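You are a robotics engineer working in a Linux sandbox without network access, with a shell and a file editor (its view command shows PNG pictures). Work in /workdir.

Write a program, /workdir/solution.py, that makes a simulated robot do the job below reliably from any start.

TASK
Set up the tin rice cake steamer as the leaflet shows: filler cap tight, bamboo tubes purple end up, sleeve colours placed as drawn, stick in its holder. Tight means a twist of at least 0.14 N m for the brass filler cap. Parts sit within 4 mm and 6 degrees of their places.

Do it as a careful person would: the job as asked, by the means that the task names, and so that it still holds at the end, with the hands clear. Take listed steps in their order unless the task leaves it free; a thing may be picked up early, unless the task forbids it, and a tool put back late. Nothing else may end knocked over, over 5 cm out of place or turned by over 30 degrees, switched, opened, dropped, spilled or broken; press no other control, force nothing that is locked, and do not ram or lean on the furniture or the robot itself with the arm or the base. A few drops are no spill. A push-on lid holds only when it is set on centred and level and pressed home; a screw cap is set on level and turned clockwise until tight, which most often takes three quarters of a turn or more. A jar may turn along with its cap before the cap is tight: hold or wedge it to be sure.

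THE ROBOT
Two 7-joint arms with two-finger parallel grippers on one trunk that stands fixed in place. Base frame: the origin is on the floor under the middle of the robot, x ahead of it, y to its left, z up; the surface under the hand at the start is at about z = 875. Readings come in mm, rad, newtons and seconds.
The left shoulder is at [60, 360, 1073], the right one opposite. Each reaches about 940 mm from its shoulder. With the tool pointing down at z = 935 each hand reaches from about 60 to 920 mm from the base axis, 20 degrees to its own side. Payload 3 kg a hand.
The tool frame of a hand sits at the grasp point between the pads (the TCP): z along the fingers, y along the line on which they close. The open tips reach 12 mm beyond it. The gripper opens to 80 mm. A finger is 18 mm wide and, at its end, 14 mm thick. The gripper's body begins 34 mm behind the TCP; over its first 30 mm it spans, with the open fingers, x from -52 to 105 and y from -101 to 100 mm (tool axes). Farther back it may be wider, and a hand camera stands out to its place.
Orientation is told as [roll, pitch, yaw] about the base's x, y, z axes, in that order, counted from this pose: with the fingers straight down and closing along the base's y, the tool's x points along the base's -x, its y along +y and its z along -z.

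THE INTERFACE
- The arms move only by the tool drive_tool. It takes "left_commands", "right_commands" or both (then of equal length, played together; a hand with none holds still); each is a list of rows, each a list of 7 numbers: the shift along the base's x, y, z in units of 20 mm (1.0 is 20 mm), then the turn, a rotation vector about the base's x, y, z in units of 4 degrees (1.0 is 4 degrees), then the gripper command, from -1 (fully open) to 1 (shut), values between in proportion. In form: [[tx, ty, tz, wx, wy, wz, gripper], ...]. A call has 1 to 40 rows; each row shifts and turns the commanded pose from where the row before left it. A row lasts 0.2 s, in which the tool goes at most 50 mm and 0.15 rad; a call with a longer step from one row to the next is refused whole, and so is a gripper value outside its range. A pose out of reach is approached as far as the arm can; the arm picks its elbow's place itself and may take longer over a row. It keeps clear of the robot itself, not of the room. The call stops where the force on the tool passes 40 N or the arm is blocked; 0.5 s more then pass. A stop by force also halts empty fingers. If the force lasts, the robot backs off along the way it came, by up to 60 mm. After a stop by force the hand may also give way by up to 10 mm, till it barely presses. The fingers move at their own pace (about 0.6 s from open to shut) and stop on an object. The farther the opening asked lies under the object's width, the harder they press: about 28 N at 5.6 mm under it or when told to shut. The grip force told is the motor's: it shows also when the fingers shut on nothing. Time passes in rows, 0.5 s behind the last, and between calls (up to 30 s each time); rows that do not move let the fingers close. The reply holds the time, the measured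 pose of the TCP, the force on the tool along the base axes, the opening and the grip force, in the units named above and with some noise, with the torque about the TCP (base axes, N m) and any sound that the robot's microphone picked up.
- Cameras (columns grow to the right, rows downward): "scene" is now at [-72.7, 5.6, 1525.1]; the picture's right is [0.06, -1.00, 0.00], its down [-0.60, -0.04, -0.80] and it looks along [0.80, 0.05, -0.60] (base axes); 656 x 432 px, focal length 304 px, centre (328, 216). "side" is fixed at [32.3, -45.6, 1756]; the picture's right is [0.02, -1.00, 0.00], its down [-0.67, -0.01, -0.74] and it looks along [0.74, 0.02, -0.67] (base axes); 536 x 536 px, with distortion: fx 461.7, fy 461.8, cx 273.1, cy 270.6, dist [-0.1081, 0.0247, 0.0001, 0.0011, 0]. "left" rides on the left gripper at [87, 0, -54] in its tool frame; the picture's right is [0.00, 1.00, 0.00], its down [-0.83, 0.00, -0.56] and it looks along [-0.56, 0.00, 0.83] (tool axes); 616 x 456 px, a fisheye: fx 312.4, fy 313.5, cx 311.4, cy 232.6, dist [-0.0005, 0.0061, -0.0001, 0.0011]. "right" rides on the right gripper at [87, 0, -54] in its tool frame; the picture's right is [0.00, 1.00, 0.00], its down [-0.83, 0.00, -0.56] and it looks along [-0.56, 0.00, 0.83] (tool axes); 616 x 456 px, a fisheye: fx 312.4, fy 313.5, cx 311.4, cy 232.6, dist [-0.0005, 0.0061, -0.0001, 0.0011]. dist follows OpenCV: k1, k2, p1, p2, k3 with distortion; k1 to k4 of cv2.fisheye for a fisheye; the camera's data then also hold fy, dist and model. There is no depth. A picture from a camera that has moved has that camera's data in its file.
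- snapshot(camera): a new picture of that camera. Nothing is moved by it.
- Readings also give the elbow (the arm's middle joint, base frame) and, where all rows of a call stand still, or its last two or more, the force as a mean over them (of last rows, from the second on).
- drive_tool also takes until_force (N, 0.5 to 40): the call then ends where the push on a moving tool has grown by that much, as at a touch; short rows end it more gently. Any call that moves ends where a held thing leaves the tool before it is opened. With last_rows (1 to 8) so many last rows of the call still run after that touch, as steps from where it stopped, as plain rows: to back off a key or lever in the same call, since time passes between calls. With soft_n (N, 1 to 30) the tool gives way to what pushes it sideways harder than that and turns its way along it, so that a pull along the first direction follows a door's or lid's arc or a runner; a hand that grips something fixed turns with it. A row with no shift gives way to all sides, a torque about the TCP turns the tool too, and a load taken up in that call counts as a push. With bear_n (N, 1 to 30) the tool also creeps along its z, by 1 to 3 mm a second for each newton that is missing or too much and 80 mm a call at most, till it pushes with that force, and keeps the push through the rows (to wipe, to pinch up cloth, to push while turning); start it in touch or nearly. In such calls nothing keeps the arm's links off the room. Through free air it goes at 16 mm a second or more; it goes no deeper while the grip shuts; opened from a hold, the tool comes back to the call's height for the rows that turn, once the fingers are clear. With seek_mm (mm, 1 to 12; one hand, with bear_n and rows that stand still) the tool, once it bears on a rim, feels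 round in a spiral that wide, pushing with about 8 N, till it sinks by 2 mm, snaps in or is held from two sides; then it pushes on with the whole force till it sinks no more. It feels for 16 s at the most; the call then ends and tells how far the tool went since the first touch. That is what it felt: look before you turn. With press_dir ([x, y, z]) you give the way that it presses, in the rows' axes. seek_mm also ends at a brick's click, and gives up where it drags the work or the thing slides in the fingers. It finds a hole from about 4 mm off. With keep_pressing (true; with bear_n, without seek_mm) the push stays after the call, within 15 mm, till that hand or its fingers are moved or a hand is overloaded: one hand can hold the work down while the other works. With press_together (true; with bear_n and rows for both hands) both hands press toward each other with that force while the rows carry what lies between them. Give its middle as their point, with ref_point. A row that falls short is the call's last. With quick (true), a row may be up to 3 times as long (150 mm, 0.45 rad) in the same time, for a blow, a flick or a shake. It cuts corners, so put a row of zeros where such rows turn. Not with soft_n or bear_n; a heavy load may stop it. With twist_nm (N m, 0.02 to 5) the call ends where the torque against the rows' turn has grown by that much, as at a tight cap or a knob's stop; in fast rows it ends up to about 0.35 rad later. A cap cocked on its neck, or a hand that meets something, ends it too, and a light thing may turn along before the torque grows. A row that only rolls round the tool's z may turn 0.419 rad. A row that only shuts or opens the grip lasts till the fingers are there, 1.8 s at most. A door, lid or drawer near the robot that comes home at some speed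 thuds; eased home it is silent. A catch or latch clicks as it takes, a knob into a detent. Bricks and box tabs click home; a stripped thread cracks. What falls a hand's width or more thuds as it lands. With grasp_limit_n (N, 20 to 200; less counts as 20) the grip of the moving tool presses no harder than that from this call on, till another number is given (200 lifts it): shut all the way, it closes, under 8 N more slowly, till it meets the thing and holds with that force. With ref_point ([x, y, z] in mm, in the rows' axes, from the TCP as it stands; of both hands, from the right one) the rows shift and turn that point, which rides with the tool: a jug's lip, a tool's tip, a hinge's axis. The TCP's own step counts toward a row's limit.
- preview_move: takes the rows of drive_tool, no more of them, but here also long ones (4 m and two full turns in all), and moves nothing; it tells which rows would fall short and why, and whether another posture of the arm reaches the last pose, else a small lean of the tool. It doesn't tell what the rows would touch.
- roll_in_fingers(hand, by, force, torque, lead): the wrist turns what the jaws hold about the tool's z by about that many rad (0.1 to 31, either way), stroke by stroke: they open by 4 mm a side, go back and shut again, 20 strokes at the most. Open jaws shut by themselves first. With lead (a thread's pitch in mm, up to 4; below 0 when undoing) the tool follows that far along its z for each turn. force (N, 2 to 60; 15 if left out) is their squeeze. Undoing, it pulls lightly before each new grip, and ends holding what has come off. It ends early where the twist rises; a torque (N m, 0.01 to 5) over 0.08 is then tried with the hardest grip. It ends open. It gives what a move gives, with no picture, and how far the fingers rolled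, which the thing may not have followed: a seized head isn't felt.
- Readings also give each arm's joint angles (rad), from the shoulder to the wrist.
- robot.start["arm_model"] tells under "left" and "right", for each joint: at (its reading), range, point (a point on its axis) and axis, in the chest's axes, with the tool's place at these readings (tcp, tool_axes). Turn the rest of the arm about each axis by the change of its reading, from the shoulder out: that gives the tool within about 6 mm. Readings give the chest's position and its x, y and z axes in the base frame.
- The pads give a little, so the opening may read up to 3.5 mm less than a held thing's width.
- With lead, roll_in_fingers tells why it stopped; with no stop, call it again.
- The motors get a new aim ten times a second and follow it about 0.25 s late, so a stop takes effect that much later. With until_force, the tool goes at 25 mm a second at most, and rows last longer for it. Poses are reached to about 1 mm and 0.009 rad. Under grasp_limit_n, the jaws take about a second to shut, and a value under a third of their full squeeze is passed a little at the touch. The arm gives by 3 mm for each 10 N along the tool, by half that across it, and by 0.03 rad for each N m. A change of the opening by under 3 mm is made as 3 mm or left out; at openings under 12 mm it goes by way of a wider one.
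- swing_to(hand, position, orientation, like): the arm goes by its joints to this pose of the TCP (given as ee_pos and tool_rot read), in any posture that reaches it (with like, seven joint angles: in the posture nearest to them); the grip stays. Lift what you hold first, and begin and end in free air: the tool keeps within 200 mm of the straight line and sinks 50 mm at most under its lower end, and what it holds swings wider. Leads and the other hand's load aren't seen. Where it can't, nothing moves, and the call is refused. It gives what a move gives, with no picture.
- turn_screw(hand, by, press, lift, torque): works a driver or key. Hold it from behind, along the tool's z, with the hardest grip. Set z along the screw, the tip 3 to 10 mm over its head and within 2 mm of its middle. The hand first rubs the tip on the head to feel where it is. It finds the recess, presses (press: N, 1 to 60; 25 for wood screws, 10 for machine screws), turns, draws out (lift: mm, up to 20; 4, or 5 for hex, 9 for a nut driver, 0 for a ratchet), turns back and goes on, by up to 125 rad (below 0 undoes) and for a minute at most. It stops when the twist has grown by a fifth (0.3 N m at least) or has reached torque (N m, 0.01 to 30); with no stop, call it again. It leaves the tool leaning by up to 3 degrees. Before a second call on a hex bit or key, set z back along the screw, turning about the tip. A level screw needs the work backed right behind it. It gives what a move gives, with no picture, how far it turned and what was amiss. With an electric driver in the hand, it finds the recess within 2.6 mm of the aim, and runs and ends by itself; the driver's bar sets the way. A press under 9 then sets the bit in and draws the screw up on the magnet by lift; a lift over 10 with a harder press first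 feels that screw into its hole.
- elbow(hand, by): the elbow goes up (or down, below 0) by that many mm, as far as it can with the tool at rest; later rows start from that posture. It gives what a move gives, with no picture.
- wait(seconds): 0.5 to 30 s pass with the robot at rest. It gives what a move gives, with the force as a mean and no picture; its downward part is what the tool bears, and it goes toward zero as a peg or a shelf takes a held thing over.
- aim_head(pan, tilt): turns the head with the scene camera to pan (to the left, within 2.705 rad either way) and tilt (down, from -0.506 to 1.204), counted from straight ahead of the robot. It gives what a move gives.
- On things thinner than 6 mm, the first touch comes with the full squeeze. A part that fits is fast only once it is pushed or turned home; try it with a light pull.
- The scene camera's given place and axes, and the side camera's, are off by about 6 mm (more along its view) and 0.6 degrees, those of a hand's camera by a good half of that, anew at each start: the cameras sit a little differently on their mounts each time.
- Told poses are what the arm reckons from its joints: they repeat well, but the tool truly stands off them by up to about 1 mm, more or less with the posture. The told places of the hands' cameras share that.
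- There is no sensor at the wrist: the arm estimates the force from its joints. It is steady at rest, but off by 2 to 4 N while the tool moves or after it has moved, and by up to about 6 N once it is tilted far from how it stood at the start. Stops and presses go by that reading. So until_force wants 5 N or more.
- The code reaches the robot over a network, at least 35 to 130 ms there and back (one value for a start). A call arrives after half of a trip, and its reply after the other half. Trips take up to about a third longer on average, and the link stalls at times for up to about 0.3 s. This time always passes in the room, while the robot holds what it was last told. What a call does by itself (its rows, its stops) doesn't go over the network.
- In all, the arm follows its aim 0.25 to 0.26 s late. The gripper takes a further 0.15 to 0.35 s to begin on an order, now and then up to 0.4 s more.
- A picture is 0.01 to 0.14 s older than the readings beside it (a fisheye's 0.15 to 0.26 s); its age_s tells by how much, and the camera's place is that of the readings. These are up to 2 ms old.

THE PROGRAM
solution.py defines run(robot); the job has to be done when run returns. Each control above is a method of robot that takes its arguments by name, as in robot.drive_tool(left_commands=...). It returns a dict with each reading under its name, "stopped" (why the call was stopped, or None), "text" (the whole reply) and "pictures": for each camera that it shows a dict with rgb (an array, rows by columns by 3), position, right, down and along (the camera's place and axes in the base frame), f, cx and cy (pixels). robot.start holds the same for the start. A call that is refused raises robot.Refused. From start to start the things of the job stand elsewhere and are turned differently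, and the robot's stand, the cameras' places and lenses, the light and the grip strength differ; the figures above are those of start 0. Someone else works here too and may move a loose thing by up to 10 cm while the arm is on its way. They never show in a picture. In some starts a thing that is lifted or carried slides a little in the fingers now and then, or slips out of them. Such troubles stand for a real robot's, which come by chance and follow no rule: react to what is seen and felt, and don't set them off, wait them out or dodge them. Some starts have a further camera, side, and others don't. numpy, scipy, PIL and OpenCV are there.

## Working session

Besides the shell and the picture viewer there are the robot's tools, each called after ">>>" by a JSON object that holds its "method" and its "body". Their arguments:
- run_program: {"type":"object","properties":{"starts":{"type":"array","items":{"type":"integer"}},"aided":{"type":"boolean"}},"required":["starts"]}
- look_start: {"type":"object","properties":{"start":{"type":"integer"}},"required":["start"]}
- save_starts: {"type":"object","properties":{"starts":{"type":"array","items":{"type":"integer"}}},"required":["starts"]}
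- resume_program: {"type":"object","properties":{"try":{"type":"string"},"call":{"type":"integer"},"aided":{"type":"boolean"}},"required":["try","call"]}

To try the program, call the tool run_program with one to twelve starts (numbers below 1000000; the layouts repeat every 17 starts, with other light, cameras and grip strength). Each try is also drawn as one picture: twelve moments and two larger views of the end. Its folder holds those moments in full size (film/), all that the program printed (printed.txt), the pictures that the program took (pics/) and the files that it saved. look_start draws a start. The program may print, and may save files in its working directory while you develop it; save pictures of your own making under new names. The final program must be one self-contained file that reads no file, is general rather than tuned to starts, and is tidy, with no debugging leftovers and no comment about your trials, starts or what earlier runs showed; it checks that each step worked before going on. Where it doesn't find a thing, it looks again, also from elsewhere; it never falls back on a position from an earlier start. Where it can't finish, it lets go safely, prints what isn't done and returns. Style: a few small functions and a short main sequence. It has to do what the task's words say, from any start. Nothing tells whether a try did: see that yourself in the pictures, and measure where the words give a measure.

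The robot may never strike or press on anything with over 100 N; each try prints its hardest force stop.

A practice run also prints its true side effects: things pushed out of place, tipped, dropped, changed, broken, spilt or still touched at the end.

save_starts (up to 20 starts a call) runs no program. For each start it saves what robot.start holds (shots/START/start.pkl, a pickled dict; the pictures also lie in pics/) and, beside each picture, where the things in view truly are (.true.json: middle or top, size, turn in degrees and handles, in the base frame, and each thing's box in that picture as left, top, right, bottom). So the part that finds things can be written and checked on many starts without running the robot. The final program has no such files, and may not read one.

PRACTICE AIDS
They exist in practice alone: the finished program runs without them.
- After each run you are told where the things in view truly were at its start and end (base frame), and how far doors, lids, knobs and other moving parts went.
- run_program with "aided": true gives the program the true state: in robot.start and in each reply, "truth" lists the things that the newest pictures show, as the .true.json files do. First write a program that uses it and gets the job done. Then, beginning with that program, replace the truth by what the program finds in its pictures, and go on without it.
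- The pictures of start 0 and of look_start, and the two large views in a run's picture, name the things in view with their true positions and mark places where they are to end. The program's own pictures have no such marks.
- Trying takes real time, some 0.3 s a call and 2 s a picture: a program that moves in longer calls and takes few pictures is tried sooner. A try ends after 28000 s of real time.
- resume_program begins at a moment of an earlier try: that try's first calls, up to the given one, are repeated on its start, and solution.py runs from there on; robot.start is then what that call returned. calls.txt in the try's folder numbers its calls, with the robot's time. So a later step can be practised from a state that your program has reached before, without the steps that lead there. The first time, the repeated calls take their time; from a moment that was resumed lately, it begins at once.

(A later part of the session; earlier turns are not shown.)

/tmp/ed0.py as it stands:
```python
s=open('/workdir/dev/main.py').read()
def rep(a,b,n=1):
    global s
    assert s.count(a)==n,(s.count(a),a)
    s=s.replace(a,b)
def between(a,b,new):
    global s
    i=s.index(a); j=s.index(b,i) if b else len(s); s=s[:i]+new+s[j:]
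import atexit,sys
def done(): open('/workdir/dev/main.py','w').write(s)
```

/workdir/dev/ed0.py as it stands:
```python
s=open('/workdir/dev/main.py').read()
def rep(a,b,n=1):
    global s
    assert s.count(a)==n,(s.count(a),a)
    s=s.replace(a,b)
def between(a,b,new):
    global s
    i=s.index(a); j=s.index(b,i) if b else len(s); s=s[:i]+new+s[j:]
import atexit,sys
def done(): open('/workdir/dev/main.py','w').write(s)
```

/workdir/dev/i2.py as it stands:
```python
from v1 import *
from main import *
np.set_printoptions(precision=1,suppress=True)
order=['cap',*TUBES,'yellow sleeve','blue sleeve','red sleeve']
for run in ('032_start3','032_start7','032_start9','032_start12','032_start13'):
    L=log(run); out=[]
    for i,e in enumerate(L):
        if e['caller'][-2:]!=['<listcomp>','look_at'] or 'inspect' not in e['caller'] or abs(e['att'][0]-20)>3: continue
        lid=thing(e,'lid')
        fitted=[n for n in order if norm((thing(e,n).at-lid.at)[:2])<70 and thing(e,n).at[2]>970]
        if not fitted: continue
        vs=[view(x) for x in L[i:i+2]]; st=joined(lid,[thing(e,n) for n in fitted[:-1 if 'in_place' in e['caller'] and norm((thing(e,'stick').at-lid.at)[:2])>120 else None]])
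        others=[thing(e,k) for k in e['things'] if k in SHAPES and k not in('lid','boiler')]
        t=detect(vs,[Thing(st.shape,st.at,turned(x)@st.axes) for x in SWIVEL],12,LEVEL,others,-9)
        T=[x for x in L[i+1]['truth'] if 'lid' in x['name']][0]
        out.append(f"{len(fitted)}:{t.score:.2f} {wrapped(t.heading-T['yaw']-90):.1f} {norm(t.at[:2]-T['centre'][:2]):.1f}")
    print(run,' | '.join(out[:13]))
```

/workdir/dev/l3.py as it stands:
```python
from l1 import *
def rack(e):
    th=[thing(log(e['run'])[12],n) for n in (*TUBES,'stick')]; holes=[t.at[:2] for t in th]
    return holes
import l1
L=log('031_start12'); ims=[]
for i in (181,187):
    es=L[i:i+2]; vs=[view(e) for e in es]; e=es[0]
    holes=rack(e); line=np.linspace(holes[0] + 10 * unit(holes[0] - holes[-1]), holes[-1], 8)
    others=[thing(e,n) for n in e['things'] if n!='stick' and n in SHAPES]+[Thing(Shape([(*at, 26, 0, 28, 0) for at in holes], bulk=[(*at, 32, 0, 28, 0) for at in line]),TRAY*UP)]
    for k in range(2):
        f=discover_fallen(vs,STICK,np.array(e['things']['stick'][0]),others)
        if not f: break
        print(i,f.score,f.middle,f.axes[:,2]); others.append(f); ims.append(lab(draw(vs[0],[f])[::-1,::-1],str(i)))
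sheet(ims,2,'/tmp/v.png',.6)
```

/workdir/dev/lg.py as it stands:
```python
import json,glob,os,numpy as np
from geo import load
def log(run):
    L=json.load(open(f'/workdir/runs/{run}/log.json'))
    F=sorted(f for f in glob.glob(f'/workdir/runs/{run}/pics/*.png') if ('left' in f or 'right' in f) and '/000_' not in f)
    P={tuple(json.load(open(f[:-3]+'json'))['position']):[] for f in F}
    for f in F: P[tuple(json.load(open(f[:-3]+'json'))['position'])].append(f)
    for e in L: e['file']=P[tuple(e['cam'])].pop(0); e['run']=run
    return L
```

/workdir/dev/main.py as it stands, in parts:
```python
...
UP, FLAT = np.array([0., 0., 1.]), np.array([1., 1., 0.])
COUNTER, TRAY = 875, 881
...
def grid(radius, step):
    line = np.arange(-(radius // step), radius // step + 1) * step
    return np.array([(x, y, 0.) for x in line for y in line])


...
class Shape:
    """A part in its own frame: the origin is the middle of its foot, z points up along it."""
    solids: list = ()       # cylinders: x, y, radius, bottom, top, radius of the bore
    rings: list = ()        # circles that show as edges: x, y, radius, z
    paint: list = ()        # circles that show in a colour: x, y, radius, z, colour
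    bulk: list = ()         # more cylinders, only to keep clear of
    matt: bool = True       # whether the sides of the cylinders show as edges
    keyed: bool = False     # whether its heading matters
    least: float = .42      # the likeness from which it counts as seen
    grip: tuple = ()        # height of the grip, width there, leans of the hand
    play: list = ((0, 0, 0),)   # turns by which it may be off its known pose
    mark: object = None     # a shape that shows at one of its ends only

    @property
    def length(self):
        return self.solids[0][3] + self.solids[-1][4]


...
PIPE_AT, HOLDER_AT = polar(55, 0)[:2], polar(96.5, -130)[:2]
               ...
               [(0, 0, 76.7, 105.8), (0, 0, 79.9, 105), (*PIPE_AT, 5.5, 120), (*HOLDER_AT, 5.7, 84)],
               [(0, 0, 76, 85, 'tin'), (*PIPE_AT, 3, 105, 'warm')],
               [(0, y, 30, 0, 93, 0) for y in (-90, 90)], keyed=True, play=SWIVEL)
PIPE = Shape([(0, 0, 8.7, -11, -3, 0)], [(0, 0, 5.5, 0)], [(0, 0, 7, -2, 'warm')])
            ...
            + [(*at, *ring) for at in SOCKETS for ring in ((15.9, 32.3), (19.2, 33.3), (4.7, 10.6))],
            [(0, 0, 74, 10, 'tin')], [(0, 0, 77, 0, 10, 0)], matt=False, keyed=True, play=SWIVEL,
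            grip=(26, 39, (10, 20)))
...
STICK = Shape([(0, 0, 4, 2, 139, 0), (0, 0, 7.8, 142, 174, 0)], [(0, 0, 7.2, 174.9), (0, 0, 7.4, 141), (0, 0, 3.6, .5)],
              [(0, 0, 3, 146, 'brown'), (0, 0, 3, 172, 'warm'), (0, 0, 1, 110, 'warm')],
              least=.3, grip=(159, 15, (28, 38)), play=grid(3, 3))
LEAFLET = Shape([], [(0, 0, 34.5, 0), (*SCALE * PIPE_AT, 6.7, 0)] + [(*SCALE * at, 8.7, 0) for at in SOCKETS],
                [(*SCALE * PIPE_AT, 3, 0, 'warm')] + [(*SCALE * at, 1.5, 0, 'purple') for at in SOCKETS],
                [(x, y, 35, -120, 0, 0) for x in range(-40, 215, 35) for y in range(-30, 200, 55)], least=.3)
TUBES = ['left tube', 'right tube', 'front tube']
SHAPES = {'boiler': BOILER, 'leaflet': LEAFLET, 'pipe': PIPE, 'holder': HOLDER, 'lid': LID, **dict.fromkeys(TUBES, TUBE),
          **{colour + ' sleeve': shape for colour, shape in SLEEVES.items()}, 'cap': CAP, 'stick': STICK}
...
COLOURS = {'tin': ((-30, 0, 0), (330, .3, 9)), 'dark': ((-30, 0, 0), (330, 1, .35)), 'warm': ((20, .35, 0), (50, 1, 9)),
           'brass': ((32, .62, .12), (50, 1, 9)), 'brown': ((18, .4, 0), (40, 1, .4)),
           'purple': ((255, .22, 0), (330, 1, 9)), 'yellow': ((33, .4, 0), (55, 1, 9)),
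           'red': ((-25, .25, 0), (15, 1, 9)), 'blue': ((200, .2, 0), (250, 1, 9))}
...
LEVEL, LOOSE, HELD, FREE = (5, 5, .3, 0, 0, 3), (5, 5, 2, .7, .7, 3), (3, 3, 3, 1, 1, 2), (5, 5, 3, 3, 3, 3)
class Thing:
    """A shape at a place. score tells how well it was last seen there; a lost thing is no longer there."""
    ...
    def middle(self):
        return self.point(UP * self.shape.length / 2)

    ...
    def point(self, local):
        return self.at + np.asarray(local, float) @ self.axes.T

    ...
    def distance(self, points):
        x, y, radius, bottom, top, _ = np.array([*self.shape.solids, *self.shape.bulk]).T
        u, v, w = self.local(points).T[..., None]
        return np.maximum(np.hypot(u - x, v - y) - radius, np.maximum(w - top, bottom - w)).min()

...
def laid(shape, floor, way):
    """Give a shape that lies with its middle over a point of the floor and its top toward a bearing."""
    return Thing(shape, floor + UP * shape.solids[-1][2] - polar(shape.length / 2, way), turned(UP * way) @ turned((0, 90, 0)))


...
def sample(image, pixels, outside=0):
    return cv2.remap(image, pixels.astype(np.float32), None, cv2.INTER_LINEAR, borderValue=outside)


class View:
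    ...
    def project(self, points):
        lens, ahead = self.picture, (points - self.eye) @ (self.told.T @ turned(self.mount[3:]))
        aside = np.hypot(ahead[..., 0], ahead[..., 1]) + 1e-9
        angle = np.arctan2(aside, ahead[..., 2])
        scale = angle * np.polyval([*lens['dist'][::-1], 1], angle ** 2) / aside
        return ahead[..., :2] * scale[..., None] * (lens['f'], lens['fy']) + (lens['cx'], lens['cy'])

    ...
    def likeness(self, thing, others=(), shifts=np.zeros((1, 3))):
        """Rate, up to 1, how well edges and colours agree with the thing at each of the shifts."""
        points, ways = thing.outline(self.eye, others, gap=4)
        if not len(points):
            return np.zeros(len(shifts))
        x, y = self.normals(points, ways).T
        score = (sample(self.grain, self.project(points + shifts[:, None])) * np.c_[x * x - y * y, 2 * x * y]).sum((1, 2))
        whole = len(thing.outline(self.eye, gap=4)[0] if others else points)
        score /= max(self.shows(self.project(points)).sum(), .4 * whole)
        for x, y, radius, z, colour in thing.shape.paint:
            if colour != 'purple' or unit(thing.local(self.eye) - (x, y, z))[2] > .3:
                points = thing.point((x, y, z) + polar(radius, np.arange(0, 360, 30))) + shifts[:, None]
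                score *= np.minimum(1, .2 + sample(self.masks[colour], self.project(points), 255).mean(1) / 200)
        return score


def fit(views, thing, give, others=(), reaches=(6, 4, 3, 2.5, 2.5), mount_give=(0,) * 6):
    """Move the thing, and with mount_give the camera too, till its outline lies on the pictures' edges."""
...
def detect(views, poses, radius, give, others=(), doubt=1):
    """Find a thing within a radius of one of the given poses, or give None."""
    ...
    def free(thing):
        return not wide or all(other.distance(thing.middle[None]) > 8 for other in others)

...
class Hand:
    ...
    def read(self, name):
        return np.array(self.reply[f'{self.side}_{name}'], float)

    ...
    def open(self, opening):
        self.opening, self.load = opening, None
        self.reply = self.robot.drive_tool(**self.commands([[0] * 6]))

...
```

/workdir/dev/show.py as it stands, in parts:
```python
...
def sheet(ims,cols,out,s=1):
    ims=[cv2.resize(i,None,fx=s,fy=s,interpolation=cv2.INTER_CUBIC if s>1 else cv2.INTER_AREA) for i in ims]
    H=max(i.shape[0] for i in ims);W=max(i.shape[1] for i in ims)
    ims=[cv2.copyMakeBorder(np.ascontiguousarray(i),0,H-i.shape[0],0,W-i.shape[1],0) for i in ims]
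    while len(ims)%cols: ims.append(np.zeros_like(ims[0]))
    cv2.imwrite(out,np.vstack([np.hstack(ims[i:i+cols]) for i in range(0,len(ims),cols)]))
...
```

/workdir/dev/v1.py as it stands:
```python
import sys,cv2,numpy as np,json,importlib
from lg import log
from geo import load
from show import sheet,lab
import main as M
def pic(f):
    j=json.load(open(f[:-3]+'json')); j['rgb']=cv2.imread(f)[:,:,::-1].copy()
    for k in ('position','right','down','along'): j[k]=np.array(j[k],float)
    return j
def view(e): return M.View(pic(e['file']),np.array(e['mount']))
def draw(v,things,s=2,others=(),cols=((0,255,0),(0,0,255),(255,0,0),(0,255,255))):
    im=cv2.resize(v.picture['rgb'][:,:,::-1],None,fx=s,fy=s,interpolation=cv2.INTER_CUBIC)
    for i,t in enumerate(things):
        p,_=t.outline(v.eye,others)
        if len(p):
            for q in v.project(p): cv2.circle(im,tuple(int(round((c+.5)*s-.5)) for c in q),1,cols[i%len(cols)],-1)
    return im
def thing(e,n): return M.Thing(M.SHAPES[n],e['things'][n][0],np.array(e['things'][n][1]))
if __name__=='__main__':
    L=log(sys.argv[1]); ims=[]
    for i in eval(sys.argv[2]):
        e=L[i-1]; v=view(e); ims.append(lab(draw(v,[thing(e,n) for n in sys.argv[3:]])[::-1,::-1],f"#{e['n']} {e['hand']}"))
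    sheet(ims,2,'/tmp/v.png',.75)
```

```bash
cd /workdir; sed -i "s/e\['caller'\]\[-2:\]!=\['<listcomp>','look_at'\] or //" dev/i2.py; dev/py -c "
from lg import log
print(log('032_start3')[85]['caller'], log('032_start3')[85]['att'])"; dev/py dev/i2.py
```

```text
['install', 'in_place', 'inspect', 'look_at'] [20.0, 12.0]
032_start3 1:0.58 0.4 0.5 | 1:0.59 0.4 1.0 | 2:0.59 -0.4 0.5 | 3:0.62 -0.7 0.6 | 4:0.62 -0.7 0.3 | 5:0.59 0.6 0.5 | 6:0.61 0.2 0.4 | 7:0.61 1.7 1.3 | 7:0.63 0.6 0.4 | 7:0.63 0.5 0.3 | 7:0.62 0.5 0.3 | 7:0.63 0.5 0.4 | 7:0.62 0.5 0.5
032_start7 1:0.60 0.0 1.5 | 1:0.60 -0.2 1.3 | 2:0.64 0.2 1.5 | 3:0.64 -0.4 1.5 | 4:0.65 -1.6 1.6 | 5:0.64 -0.3 1.3 | 6:0.65 -0.4 0.9 | 6:0.65 -0.3 0.9 | 7:0.62 0.6 1.2 | 7:0.65 -0.4 1.1 | 7:0.66 -0.4 1.0 | 7:0.66 -0.3 1.1 | 7:0.65 -0.3 1.0
032_start9 1:0.60 0.2 0.3 | 1:0.60 0.0 0.7 | 2:0.62 0.2 1.0 | 3:0.63 0.1 1.2 | 4:0.64 -1.0 0.9 | 5:0.65 0.7 1.1 | 6:0.63 0.2 0.8 | 7:0.62 1.4 0.3 | 7:0.63 0.4 1.1 | 7:0.64 0.3 1.0 | 7:0.63 0.4 1.1 | 7:0.62 0.5 0.8 | 7:0.63 0.3 1.1
032_start12 1:0.60 -0.1 0.7 | 1:0.59 0.2 1.3 | 2:0.62 0.2 1.3 | 3:0.64 0.2 1.3 | 4:0.64 -1.9 1.7 | 5:0.64 -0.1 1.0 | 6:0.65 0.4 0.6 | 7:0.64 -0.1 1.1 | 7:0.67 0.2 0.8
032_start13 1:0.60 -0.5 1.2 | 1:0.60 0.3 0.4 | 1:0.60 0.3 0.6 | 2:0.60 0.7 0.7 | 3:0.61 0.1 0.9 | 4:0.63 -0.5 0.9 | 4:0.65 0.1 0.3 | 5:0.62 0.1 0.5 | 6:0.61 0.3 0.1 | 7:0.63 -0.3 0.2 | 7:0.65 -0.2 0.2 | 7:0.65 -0.0 0.3 | 7:0.65 -0.1 0.4
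```

```bash
cd /workdir; cat dev/l1.py; grep -n "TIPPED stick" -A14 runs/031_start12/out.txt | cut -c1-200; dev/py -c "
from lg import log
L=log('031_start12')
for i in range(178,192): print(i,L[i]['n'],L[i]['hand'],[round(x) for x in L[i]['tcp']],[round(x) for x in L[i]['att']],[round(x) for x in L[i]['things']['stick'][0]],L[i]['caller'][-3:])"
```

```text
import time,sys
from v1 import *
from main import *
np.set_printoptions(precision=1,suppress=True)
def test(run,idx,name,around=None):
    L=log(run); es=[L[i] for i in idx]; vs=[view(e) for e in es]; e=es[0]
    others=[thing(e,n) for n in e['things'] if n!=name and n in SHAPES]
    T=[t for t in e['truth'] if name.split()[-1] in t['name'] and (t['tilt'] or 0)>45]
    a=np.array(around if around is not None else e['things'][name][0],float)*FLAT+TRAY*UP
    sh=SHAPES[name]; l=sh.least; sh.least=-9
    t0=time.time(); u=discover(vs,sh,a,others); t1=time.time(); f=discover_fallen(vs,sh,a,others); sh.least=l
    print(run,idx,name,'up',u and round(u.score,2),u and u.at,'lying',f and round(f.score,2),f and f.middle,f and f.axes[:,2]*10,[t['centre'] for t in T],f'{t1-t0:.0f}s {time.time()-t1:.0f}s')
    return [lab(draw(v,[x for x in (f,u) if x])[::-1,::-1],name) for v in vs[:1]]
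if __name__=='__main__':
    ims=test('026_start3',(-2,-1),'yellow sleeve')+test('026_start6',(47,46),'cap')
    sheet(ims,2,'/tmp/v.png',.7)
425:  TIPPED stick [651.8  21.7 881. ] [([665.0, 53.0, 889.0], 87)]
426-put in the stick: dropped on purpose
427-   SEE lid #179 left r12 0.25 by inspect [662.6 241.2 973. ] d[-0.   0.2 -0. ] tilt 0.0 ERR [-0.4 -0.8 -0. ] tt 0 dyaw 0.6 0.2s
428-   SHORT right travel [ 573.9  -15.3 1197. ] to [ 572.3  -15.1 1198.4] [-0.4 -0.1] F [-0.7 -0.3 -0.4] w 79.6  [0.49, 0.185, 0.112, 1.508, -0.016, 1.447, 0.609]
429-   SEE stick #182 right r300 0.04 LOW by search [ 635.5 -186.9  880.9] d tilt 0.1 ERR [ -29.7 -239.9   79.4] tt 87 2.0s
430-   SEE stick #182 right r200 0.47 by search [ 722.1 -306.7  884.7] d tilt 89.8 ERR [  59.6 -272.2   -4. ] tt 87 52.5s
431-   SEE stick #184 right r14 0.03 LOW by tell_ends [ 724.2 -319.3  885. ] d[  2.1 -12.6   0.3] tilt 89.6 ERR [  61.7 -284.8   -3.5] tt 87 0.2s
432-put in the stick: it is no longer there
433-   SEE lid #185 left r12 0.25 by inspect [663.  241.3 973. ] d[0.5 0.  0. ] tilt 0.0 ERR [ 0.  -0.7  0. ] tt 0 dyaw 1.9 0.2s
434-   SEE stick #188 right r300 0.23 LOW by search [ 683.6 -347.8  881. ] d tilt 0.4 ERR [  18.9 -400.2   79.5] tt 87 2.0s
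435-   SEE stick #188 right r200 0.56 by search [ 724.2 -176.1  885.3] d tilt 90.7 ERR [  59.4 -316.6   -4.7] tt 87 50.9s
436-   SEE stick #190 right r14 0.23 by tell_ends [ 728.1 -176.4  885.4] d[ 4.  -0.2  0. ] tilt 90.6 ERR [  63.6 -316.9   -4.6] tt 87 0.4s
437-  MISHAP choose: there is no room for the right hand
438-put in the stick: there is no room for the right hand
439-   SEE lid #191 left r12 0.29 by inspect [662.9 241.2 973. ] d[-0.1 -0.  -0. ] tilt 0.0 ERR [-0.1 -0.8 -0. ] tt 0 dyaw -1.9 0.2s
178 179 left [602, 219, 1211] [20, 12] [634, -15, 897] ['attempt', 'inspect', 'look_at']
179 180 left [604, 268, 1211] [-25, 12] [634, -15, 897] ['attempt', 'inspect', 'look_at']
180 181 right [574, -15, 1197] [0, 0] [634, -15, 897] ['install', 'refresh', 'look_at']
181 182 right [569, -65, 1208] [0, 0] [634, -15, 897] ['search', 'lookouts', 'look_at']
182 183 right [569, 35, 1208] [0, 0] [634, -15, 897] ['search', 'lookouts', 'look_at']
183 184 right [724, -252, 1013] [88, 20] [722, -307, 885] ['take_fallen', 'tell_ends', 'look_at']
184 185 left [601, 219, 1211] [20, 12] [722, -307, 885] ['attempt', 'inspect', 'look_at']
185 186 left [604, 269, 1211] [-25, 12] [722, -307, 885] ['attempt', 'inspect', 'look_at']
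186 187 right [661, -307, 1198] [0, 0] [722, -307, 885] ['install', 'refresh', 'look_at']
187 188 right [657, -357, 1208] [0, 0] [722, -307, 885] ['search', 'lookouts', 'look_at']
188 189 right [657, -257, 1208] [0, 0] [722, -307, 885] ['search', 'lookouts', 'look_at']
189 190 right [724, -297, 1012] [90, 20] [724, -176, 885] ['take_fallen', 'tell_ends', 'look_at']
190 191 left [602, 219, 1211] [20, 12] [728, -176, 885] ['attempt', 'inspect', 'look_at']
191 192 left [604, 269, 1211] [-25, 12] [728, -176, 885] ['attempt', 'inspect', 'look_at']
```

```bash
cd /workdir; cat > dev/l4.py <<'E'
from l1 import *
L=log('031_start12'); es=L[181:183]; vs=[view(e) for e in es]
T=[t for t in es[0]['truth'] if 'stick' in t['name']][0]; print(T)
best=[]
for way in range(0,360,3):
    th=laid(STICK,np.array(T['centre'])*FLAT+UP*880,way)
    s=vs[0].likeness(th,shifts=grid(6,1)); best.append((s.max(),way,th.at+grid(6,1)[s.argmax()],th.axes))
best.sort(key=lambda b:-b[0]); print([(round(b[0],2),b[1]) for b in best[:5]])
th=Thing(STICK,best[0][2],best[0][3]); print([v.likeness(th) for v in vs]); fit(vs,th,FREE); print([v.likeness(th) for v in vs],th.middle,th.tilt)
bare=Thing(replace(STICK,paint=()),th.at,th.axes); print([v.likeness(bare) for v in vs])
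ims=[]
for v in vs:
    c=v.project(th.middle).astype(int); a=draw(v,[],4); b=draw(v,[th],4)
    ims+=[x[max(0,4*c[1]-300):4*c[1]+300,max(0,4*c[0]-300):4*c[0]+300] for x in (a,b)]
sheet(ims,4,'/tmp/v.png',.7)
E
dev/py dev/l4.py
```

```text
{'name': 'push stick', 'centre': [665.0, 53.0, 889.0], 'yaw': -33.0, 'tilt': 87, 'foot_top_z': [875.0, 904.0]}
[(np.float64(0.41), 66), (np.float64(0.34), 63), (np.float64(0.32), 69), (np.float64(0.29), 60), (np.float64(0.22), 72)]
[array([0.4]), array([0.3])]
[array([0.3]), array([0.2])] [666.8  54.8 890. ] 89.08033406053141
[array([0.6]), array([0.5])]
```

View /tmp/v.png

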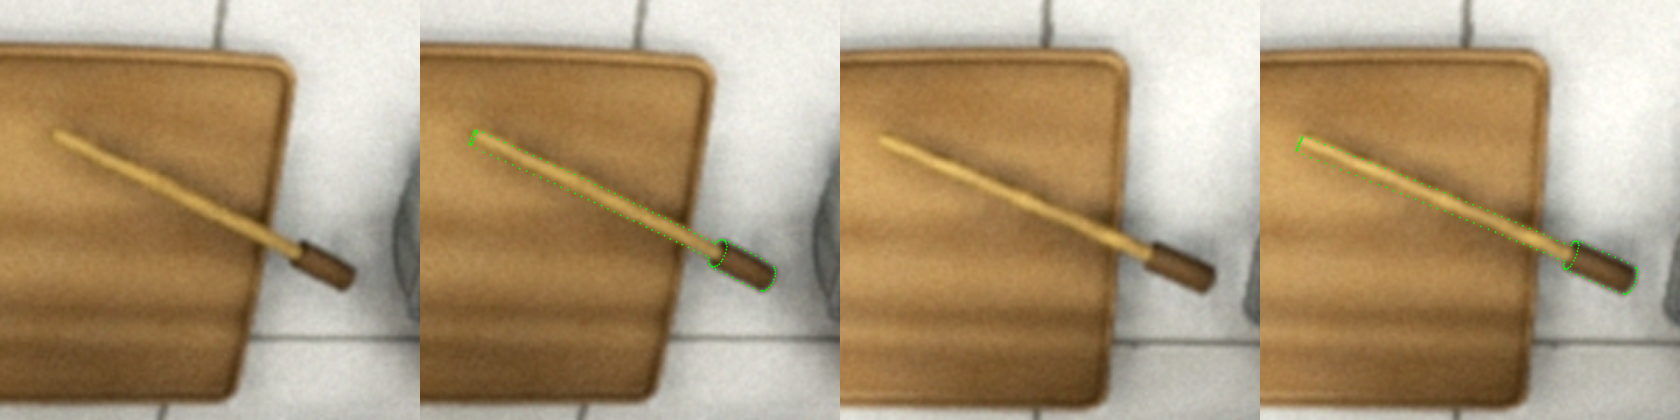

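```bash
cd /workdir; cat >> dev/l4.py <<'E'
np.set_printoptions(precision=2)
for v in vs:
    hsv=cv2.cvtColor(v.rgb,cv2.COLOR_RGB2HSV)
    for z in (10,40,70,110,135,146,150,158,166,172):
        print(z,sample(hsv,v.project(th.point(UP*z))[None,None])[0,0],end=' ')
    print()
for run in ('032_start3','032_start6','032_start7','032_start9','032_start12','032_start13'):
    L=log(run)
    for e in (L[2],L[3]):
        v=view(e); hsv=cv2.cvtColor(v.rgb,cv2.COLOR_RGB2HSV); th=thing(L[12],'stick')
        th=detect([v],[th],10,LEVEL,doubt=-9)
        print(run,round(th.score,2),end=' ')
        for z in (70,110,146,152,158,166,172): print(z,sample(hsv,v.project(th.point(UP*z))[None,None])[0,0],end=' ')
        print()
E
dev/py dev/l4.py | tail -14
```

```text
10 [39.7   0.55  0.85] 40 [39.1   0.56  0.87] 70 [39.1   0.56  0.84] 110 [38.89  0.57  0.81] 135 [38.14  0.53  0.74] 146 [32.67  0.58  0.45] 150 [31.26  0.54  0.48] 158 [32.03  0.55  0.48] 166 [33.31  0.57  0.45] 172 [32.77  0.58  0.4 ] 
10 [39.31  0.54  0.84] 40 [40.18  0.52  0.86] 70 [39.46  0.52  0.87] 110 [38.57  0.54  0.77] 135 [38.76  0.54  0.73] 146 [31.42  0.5   0.48] 150 [31.1   0.49  0.48] 158 [30.33  0.54  0.48] 166 [31.53  0.54  0.41] 172 [32.99  0.55  0.36] 
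032_start3 0.52 70 [35.17  0.72  0.42] 110 [35.21  0.68  0.49] 146 [32.94  0.78  0.26] 152 [32.5   0.71  0.3 ] 158 [30.9   0.69  0.3 ] 166 [31.46  0.69  0.32] 172 [31.02  0.54  0.53] 
032_start3 0.47 70 [34.64  0.67  0.45] 110 [34.32  0.7   0.5 ] 146 [31.2   0.75  0.26] 152 [31.13  0.71  0.3 ] 158 [31.53  0.71  0.31] 166 [31.5   0.71  0.33] 172 [30.32  0.51  0.58] 
032_start6 0.52 70 [35.16  0.7   0.48] 110 [35.07  0.67  0.53] 146 [30.05  0.72  0.25] 152 [30.98  0.71  0.26] 158 [30.08  0.71  0.27] 166 [30.88  0.59  0.34] 172 [30.6   0.56  0.43] 
032_start6 0.45 70 [33.41  0.62  0.49] 110 [34.12  0.66  0.49] 146 [30.64  0.73  0.26] 152 [30.52  0.73  0.27] 158 [30.76  0.71  0.3 ] 166 [31.11  0.59  0.37] 172 [30.12  0.55  0.52] 
032_start7 0.53 70 [35.92  0.67  0.47] 110 [34.85  0.73  0.46] 146 [30.73  0.71  0.24] 152 [30.9   0.68  0.26] 158 [32.2   0.69  0.26] 166 [31.54  0.56  0.33] 172 [32.86  0.57  0.4 ] 
032_start7 0.46 70 [35.95  0.69  0.49] 110 [35.42  0.69  0.5 ] 146 [31.65  0.7   0.27] 152 [31.67  0.68  0.29] 158 [31.5   0.71  0.29] 166 [32.34  0.66  0.32] 172 [31.61  0.54  0.49] 
032_start9 0.52 70 [35.5   0.72  0.43] 110 [35.56  0.71  0.45] 146 [29.5   0.73  0.23] 152 [30.34  0.74  0.25] 158 [30.94  0.73  0.26] 166 [29.78  0.63  0.33] 172 [30.56  0.54  0.47] 
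032_start9 0.52 70 [34.56  0.67  0.45] 110 [34.44  0.68  0.45] 146 [30.2   0.73  0.24] 152 [29.7   0.71  0.26] 158 [30.8   0.75  0.27] 166 [29.63  0.7   0.3 ] 172 [30.15  0.51  0.54] 
032_start12 0.5 70 [36.89  0.65  0.47] 110 [35.14  0.63  0.48] 146 [30.17  0.72  0.24] 152 [29.6   0.67  0.27] 158 [33.    0.69  0.27] 166 [30.59  0.59  0.34] 172 [29.86  0.55  0.41] 
032_start12 0.45 70 [34.43  0.58  0.48] 110 [34.96  0.63  0.44] 146 [32.1   0.7   0.28] 152 [33.08  0.71  0.27] 158 [31.24  0.69  0.28] 166 [32.73  0.62  0.35] 172 [30.02  0.5   0.52] 
032_start13 0.52 70 [36.08  0.74  0.39] 110 [35.35  0.72  0.48] 146 [30.93  0.74  0.25] 152 [31.29  0.71  0.27] 158 [31.91  0.73  0.29] 166 [32.25  0.68  0.34] 172 [30.76  0.56  0.51] 
032_start13 0.42 70 [34.44  0.7   0.47] 110 [34.96  0.7   0.49] 146 [30.3   0.71  0.28] 152 [31.5   0.72  0.3 ] 158 [31.66  0.73  0.3 ] 166 [32.02  0.71  0.32] 172 [30.01  0.53  0.57] 
```

```bash
cd /workdir; cat > /tmp/e.py <<'E'
exec(open('/workdir/dev/ed0.py').read())
rep("'brown': ((18, .4, 0), (40, 1, .4))","'brown': ((18, .4, 0), (40, 1, .55))")
rep("        return not wide or all(other.distance(thing.middle[None]) > 8 for other in others)","        return not wide or all(other.distance(thing.point(np.outer((.5, .9), UP * shape.length))) > 8 for other in others)")
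done()
E
dev/py /tmp/e.py; dev/py dev/l3.py; cat dev/d1.py | head -40
```

```text
181 0.5488255005407275 [667.2  54.8 888.9] [0.4 0.9 0. ]
181 0.37414503871173516 [ 784.1 -231.6  883.4] [-0.  1. -0.]
187 0.45476383850089364 [ 591.7 -259.5  885.7] [ 0.1  1.  -0. ]
187 0.4238506877993008 [ 595.3 -164.   885.5] [ 0.  1. -0.]
from ds import *
import pickle,time
np.set_printoptions(precision=1,suppress=True,linewidth=200)
M=pickle.load(open('/workdir/dev/mounts2.pkl','rb'))
R={}; ims=[]
for r in RUNS:
    L=log(r)
    for idx in ((7,),(1,),(7,1)):
        V=[View(load(L[i]['file']),M[r,'right']) for i in idx]; known=true(L[7],'lid')
        for n in 'tube red blue yellow cap stick'.split():
            if n in SLEEVES: sh=SLEEVES[n]; T=[true(L[7],'sleeve')[list(SLEEVES).index(n)]]
            else: sh=NAME[n][0]; T=true(L[7],n) or true(L[1],n)
            t0=time.time(); C=detect(V,sh,np.array([720,-200,881]),300,known); dt=time.time()-t0
            good=[max([s for s,c in C if np.linalg.norm(c.at-t.at)<12],default=0) for t in T]
            bad=max([(s,c) for s,c in C if all(np.linalg.norm(c.at-t.at)>=12 for t in T)],key=lambda f:f[0])
            err=max(min(np.linalg.norm((c.at-t.at)[:2]) for s,c in C) for t in T)
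            R.setdefault((idx,n),[]).append((min(good),bad[0],dt,err)); known=known+T
            if bad[0]>.4 and len(ims)<16 and len(idx)==1: ims.append(lab(draw(V[0],[bad[1]],2,100),f'{n} {bad[0]:.2f}'))
for k,x in R.items(): x=np.array(x); print(k,(x[:,0]*100).astype(int),(x[:,1]*100).astype(int),x[:,2].mean().round(1),x[:,3].max().round(1))
ims and sheet(ims,4,"/tmp/v.png")
```

```bash
cd /workdir; cat > dev/s1.py <<'E'
from l1 import *
import glob
for run in [f'032_start{s}' for s in (3,6,7,9,12,13)]+[f'026_start{s}' for s in (0,1,4,8,10,11)]:
    L=log(run); i=[k for k,e in enumerate(L) if e['hand']=='right'][0]; vs=[view(e) for e in L[i:i+2]]
    others=[thing(L[i+2],n) for n in L[i+2]['things'] if n!='stick' and n in SHAPES]
    a=detect(vs,[Thing(STICK,(700,-180,TRAY))],300,LOOSE,others,-9)
    b=detect(vs,[Thing(STICK,(700,-180,TRAY))],300,LOOSE,others+[a],-9)
    print(run,round(a.score,2),a.at,round(b.score,2),b.at)
E
dev/py dev/s1.py; grep -h "by tell_ends" runs/031*/out.txt | cut -c1-150
```

```text
032_start3 0.49 [ 792.7 -370.6  881.6] 0.1 [481.7 -52.5 881. ]
032_start6 0.49 [ 731.8 -319.1  880.3] 0.29 [588.6 -77.2 880.6]
032_start7 0.5 [ 724.9 -323.6  879.1] 0.39 [578.8 -80.4 880.9]
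032_start9 0.52 [ 722.9 -373.8  881. ] 0.31 [ 569.4 -105.9  880.8]
032_start12 0.47 [ 742.3 -320.   879.7] 0.34 [582.2 -79.  881.1]
032_start13 0.47 [ 754.8 -367.3  880.2] 0.16 [ 575.4 -115.5  881.2]
026_start0 0.48 [ 808.7 -311.6  884.1] 0.26 [ 559.2 -500.3  881.1]
026_start1 0.44 [ 798.5 -315.7  878.9] 0.15 [ 559.3 -493.9  880.9]
026_start4 0.49 [ 723.6 -372.2  879.7] 0.24 [ 578.9 -110.4  881.2]
026_start8 0.51 [ 734.  -271.5  880.5] 0.35 [572.8 -63.2 880.8]
026_start10 0.48 [ 726.9 -358.7  879.1] 0.28 [ 576.6 -104.7  881.1]
026_start11 0.47 [ 742.9 -367.9  879.6] 0.21 [ 576.7 -111.1  880.9]
   SEE cap #30 right r14 -0.01 LOW by tell_ends [ 685.8 -162.2  894. ] d[-13.6  -3.   -0.1] tilt 89.7 ERR [  -1.7 -176.1   -2.9] tt 91 0.0s
   SEE cap #36 left r14 0.67 by tell_ends [693.8  37.7 895.9] d[-1.8 -4.2  0.6] tilt 89.9 ERR [ 0.2 -2.3 -1.1] tt 91 0.0s
   SEE cap #39 right r14 0.51 by tell_ends [760.9 -18.1 899.2] d[-0.9  0.1 -0.1] tilt 91.0 ERR [0.4 1.  1.9] tt 91 0.0s
   SEE cap #47 right r14 0.51 by tell_ends [763.8 -20.4 896.2] d[-0.1 -1.1  0.4] tilt 90.3 ERR [ 1.7 -1.  -0.9] tt 91 0.0s
   SEE cap #55 right r14 0.51 by tell_ends [762.8 -21.6 896.6] d[-0.3 -1.3  0.6] tilt 90.6 ERR [ 1.9 -0.8 -0.6] tt 91 0.0s
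   SEE cap #63 right r14 0.54 by tell_ends [762.3 -21.4 896.3] d[-0.5 -1.   0.5] tilt 90.3 ERR [ 2.2 -0.1 -0.7] tt 91 0.0s
   SEE cap #66 left r14 0.51 by tell_ends [746.8  32.8 898. ] d[-0.2 -2.6 -0.2] tilt 89.9 ERR [ 0.5 -1.5  1.1] tt 91 0.0s
   SEE cap #69 right r14 0.50 by tell_ends [761.3 -17.7 897.8] d[-0.8  0.9 -0. ] tilt 91.3 ERR [ 0.9 -0.5  0.4] tt 91 0.0s
   SEE cap #77 right r14 -0.04 LOW by tell_ends [ 707.5 -153.2  894. ] d[10.6  6.4  0.1] tilt 89.7 ERR [ -29.6 -136.6   -3. ] tt 91 0.0s
   SEE cap #83 right r14 0.47 by tell_ends [741.9   4.4 894.5] d[8.3 4.5 0.3] tilt 89.8 ERR [ 1.7 -1.2 -2.4] tt 91 0.0s
   SEE cap #32 left r14 0.60 by tell_ends [669.7   0.7 895.6] d[-1.4 -2.5  1.1] tilt 89.8 ERR [-0.3 -1.4 -1.3] tt 91 0.0s
   SEE cap #35 right r14 0.54 by tell_ends [697.3 -23.3 899.1] d[-3.   1.3 -0.1] tilt 91.2 ERR [-1.   2.1  1.7] tt 91 0.0s
   SEE cap #38 left r14 0.55 by tell_ends [676.7  11.4 897. ] d[-1.1 -1.9  0.4] tilt 88.7 ERR [-1.  -0.9  0.3] tt 91 0.0s
   SEE cap #43 left r14 0.49 by tell_ends [676.9  11.6 897.3] d[ 0.4 -1.  -0.1] tilt 88.7 ERR [-0.9 -0.7  0.7] tt 91 0.0s
   SEE cap #50 right r14 0.47 by tell_ends [701.7 -12.2 894.8] d[ 0.2 -2.3  0.2] tilt 90.4 ERR [ 1.3 -2.  -2.3] tt 91 0.0s
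   SEE cap #53 right r14 0.59 by tell_ends [700.9 -23.3 897.1] d[-1.   1.2 -0.3] tilt 88.7 ERR [-1.1  1.2  0.5] tt 91 0.0s
   SEE cap #56 left r14 0.71 by tell_ends [662.5  27.  898. ] d[-0.7 -1.7 -0.4] tilt 90.9 ERR [-1.2 -0.2  0.7] tt 91 0.0s
   SEE cap #63 left r14 0.68 by tell_ends [663.8  24.8 895.2] d[-0.1 -2.6  1. ] tilt 89.6 ERR [ 0.4 -2.1 -1.7] tt 91 0.0s
   SEE cap #70 left r14 0.64 by tell_ends [687.4   2.1 895.3] d[-0.6 -2.7  0.9] tilt 90.0 ERR [ 0.8 -2.  -1.7] tt 91 0.0s
   SEE cap #77 left r14 0.68 by tell_ends [663.9  24.7 895.4] d[-0.7 -2.4  0.8] tilt 89.8 ERR [ 0.4 -1.3 -1.6] tt 91 0.0s
   SEE tube #119 left r14 0.68 by tell_ends [640.5  76.3 894.5] d[-3.8 -1.9  0.7] tilt 88.9 ERR [-0.6  0.4 -0.1] tt 90 0.1s
   SEE tube #122 right r14 0.39 by tell_ends [759.6 -66.1 896.1] d[ 4.7 -0.4 -0.5] tilt 90.0 ERR [-0.4  1.3  0.1] tt 90 0.0s
   SEE tube #126 left r14 0.71 by tell_ends [627.4   7.9 896.4] d[-2.2 -0.8  0.3] tilt 89.8 ERR [-2.5  0.6  0.8] tt 90 0.0s
   SEE tube #133 right r14 0.68 by tell_ends [616.2  -0.6 893.9] d[-0.9 -0.4  0.6] tilt 88.5 ERR [-0.4  1.7 -0.2] tt 90 0.0s
   SEE sleeve #165 right r14 0.70 by tell_ends [686.4 -42.3 901.6] d[ 0.1 -0.5  2.1] tilt 91.0 ERR [ 0.5 -0.3 -1.1] tt 90 0.1s
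   SEE sleeve #168 left r14 0.69 by tell_ends [722.7  -0.4 902.6] d[ 1.7 -4.9  0.4] tilt 90.5 ERR [-0.5 -1.1  0.3] tt 90 0.1s
   SEE stick #184 right r14 0.03 LOW by tell_ends [ 724.2 -319.3  885. ] d[  2.1 -12.6   0.3] tilt 89.6 ERR [  61.7 -284.8   -3.5] tt 87 0.2s
   SEE stick #190 right r14 0.23 by tell_ends [ 728.1 -176.4  885.4] d[ 4.  -0.2  0. ] tilt 90.6 ERR [  63.6 -316.9   -4.6] tt 87 0.4s
   SEE stick #194 right r14 0.25 by tell_ends [ 742.1 -175.9  885.4] d[14.   0.4  0. ] tilt 87.6 ERR [  77.7 -316.4    0. ] tt 87 0.2s
   SEE stick #200 right r14 0.12 LOW by tell_ends [ 722.8 -143.4  885.6] d[ -0.6 -11.8   0. ] tilt 93.2 ERR [  60.3 -283.8   -8.3] tt 87 0.3s
   SEE stick #206 right r14 0.10 LOW by tell_ends [ 723.  -144.1  885.8] d[  0.4 -12.6   0.1] tilt 89.6 ERR [  60.7 -284.6   -2.6] tt 87 0.2s
   SEE stick #212 right r14 0.12 LOW by tell_ends [ 722.9 -143.9  886.1] d[  0.2 -13.    0.1] tilt 86.5 ERR [  60.8 -284.2    2.5] tt 87 0.3s
   SEE stick #218 right r14 0.13 LOW by tell_ends [ 723.  -144.5  886.2] d[  0.6 -13.5   0. ] tilt 89.4 ERR [  60.8 -285.    -1.9] tt 87 0.3s
   SEE cap #35 right r14 0.68 by tell_ends [735.4 -71.2 895.5] d[-1.4  0.5  0.2] tilt 90.0 ERR [ 0.2  1.2 -1.5] tt 91 0.0s
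   SEE cap #38 right r14 0.54 by tell_ends [756.6 -47.5 897.6] d[1.3 0.1 0.3] tilt 90.2 ERR [1.6 0.5 0.5] tt 91 0.0s
   SEE tube #74 right r14 0.56 by tell_ends [ 723.7 -105.8  897.1] d[2.4 1.5 0.9] tilt 87.4 ERR [1.5 0.9 0.5] tt 87 0.0s
   SEE tube #77 right r14 0.38 by tell_ends [793.5 -97.9 890.7] d[-4.7  2.7  0.9] tilt 87.0 ERR [-4.5  4.4 -1.4] tt 90 0.1s
   SEE tube #80 right r14 0.46 by tell_ends [800.6 -97.9 901.7] d[-4.1  2.6 -0.6] tilt 92.9 ERR [-4.4  4.   1.9] tt 90 0.0s
   SEE tube #86 right r14 0.36 by tell_ends [803.4 -81.6 890.9] d[-2.1  1.5 -0.2] tilt 87.2 ERR [-0.6  1.  -1.5] tt 90 0.1s
   SEE tube #92 right r14 0.65 by tell_ends [666.5 -39.9 902.1] d[-5.   4.8  0.5] tilt 92.0 ERR [-3.4  1.8  3.5] tt 90 0.0s
   SEE sleeve #108 right r14 0.72 by tell_ends [752.9 -81.5 902.7] d[-0.8  2.2  1.7] tilt 91.8 ERR [ 1.6 -0.6 -0.4] tt 90 0.1s
   SEE sleeve #111 right r14 0.66 by tell_ends [772.8 -46.  902.4] d[ 1.5 -0.9  0.9] tilt 90.4 ERR [0.7 0.3 0.2] tt 90 0.1s
   SEE cap #37 left r14 0.52 by tell_ends [634.3  20.  896. ] d[-3.6 -1.2  1.4] tilt 89.5 ERR [-0.7 -0.8 -0.9] tt 91 0.0s
   SEE cap #40 right r14 0.54 by tell_ends [696.8 -16.2 897. ] d[-1.3 -3.3 -0.1] tilt 89.2 ERR [ 0.4 -0.9  0.2] tt 91 0.0s
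   SEE cap #43 right r14 0.55 by tell_ends [696.  -15.4 897.5] d[-1.2 -2.5  0.4] tilt 90.0 ERR [ 1.5 -1.5  0.5] tt 91 0.0s
   SEE tube #79 right r14 0.69 by tell_ends [670.6 -34.6 894.5] d[-1.3  0.3  0.1] tilt 86.4 ERR [ 0.1 -2.2  0.2] tt 88 0.0s
   SEE tube #86 right r14 0.69 by tell_ends [670.3 -34.5 895. ] d[-2.2  0.6 -0.1] tilt 86.6 ERR [-0.2 -2.1  0.4] tt 88 0.0s
   SEE tube #93 right r14 0.70 by tell_ends [670.4 -34.6 894.6] d[-2.2  0.5  0. ] tilt 86.5 ERR [-0.1 -2.2  0.1] tt 88 0.0s
   SEE tube #100 right r14 0.68 by tell_ends [670.5 -34.5 895. ] d[-1.2  0.5  0.1] tilt 86.7 ERR [ 0.  -2.   0.4] tt 88 0.0s
   SEE tube #107 left r14 0.13 LOW by tell_ends [734.1 101.7 898.2] d[-4.7  1.4  1.3] tilt 90.6 ERR [-1.1 -1.  -1.6] tt 88 0.1s
   SEE tube #113 right r14 0.69 by tell_ends [670.3 -34.9 895.8] d[ 0.2 -2.1  0.7] tilt 87.0 ERR [-0.1 -2.5  0.7] tt 88 0.0s
   SEE tube #120 right r14 0.71 by tell_ends [670.7 -34.8 895. ] d[-1.5  0.5 -0. ] tilt 86.7 ERR [ 0.2 -2.4  0.3] tt 88 0.1s
```

```bash
cd /workdir; cat > /tmp/e.py <<'E'
exec(open('/workdir/dev/ed0.py').read())
rep("'brown': ((18, .4, 0), (40, 1, .55)),","'brown': ((18, .4, 0), (40, 1, .4)),\n           'tan': ((18, .4, .25), (38, 1, .58)), 'pale': ((30, .35, .58), (50, 1, 9)),")
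rep("    bulk: list = ()         # more","    lit: list = ()          # the same for a part that lies, if its flank looks lighter then\n    bulk: list = ()         # more")
rep("                [(0, 0, 76, 85, 'tin'), (*PIPE_AT, 3, 105, 'warm')],\n               [(0, y,"[1:],"               [(0, 0, 76, 85, 'tin'), (*PIPE_AT, 3, 105, 'warm')],\n               bulk=[(0, y,")
rep("[(0, 0, 74, 10, 'tin')], [(0, 0, 77, 0, 10, 0)]","[(0, 0, 74, 10, 'tin')], bulk=[(0, 0, 77, 0, 10, 0)]")
rep("                [(x, y, 35, -120, 0, 0) for x","                bulk=[(x, y, 35, -120, 0, 0) for x")
rep("              least=.3, grip=(159","              [(0, 0, 4, 149, 'tan'), (0, 0, 4, 165, 'tan'), (0, 0, 1, 30, 'pale'), (0, 0, 1, 110, 'pale')],\n              least=.3, grip=(159")
rep("in thing.shape.paint:\n","in thing.lying and thing.shape.lit or thing.shape.paint:\n")
done()
E
dev/py /tmp/e.py; dev/py dev/l3.py; dev/buildtip 1
```

```text
181 0.5488255005407275 [667.2  54.8 888.9] [0.4 0.9 0. ]
181 0.2659696852546725 [ 592.6 -188.2  885.6] [ 0.  1. -0.]
187 0.2543820381629641 [ 599.7 -263.7  884.6] [-0.  1. -0.]
963 dev/main.py
```

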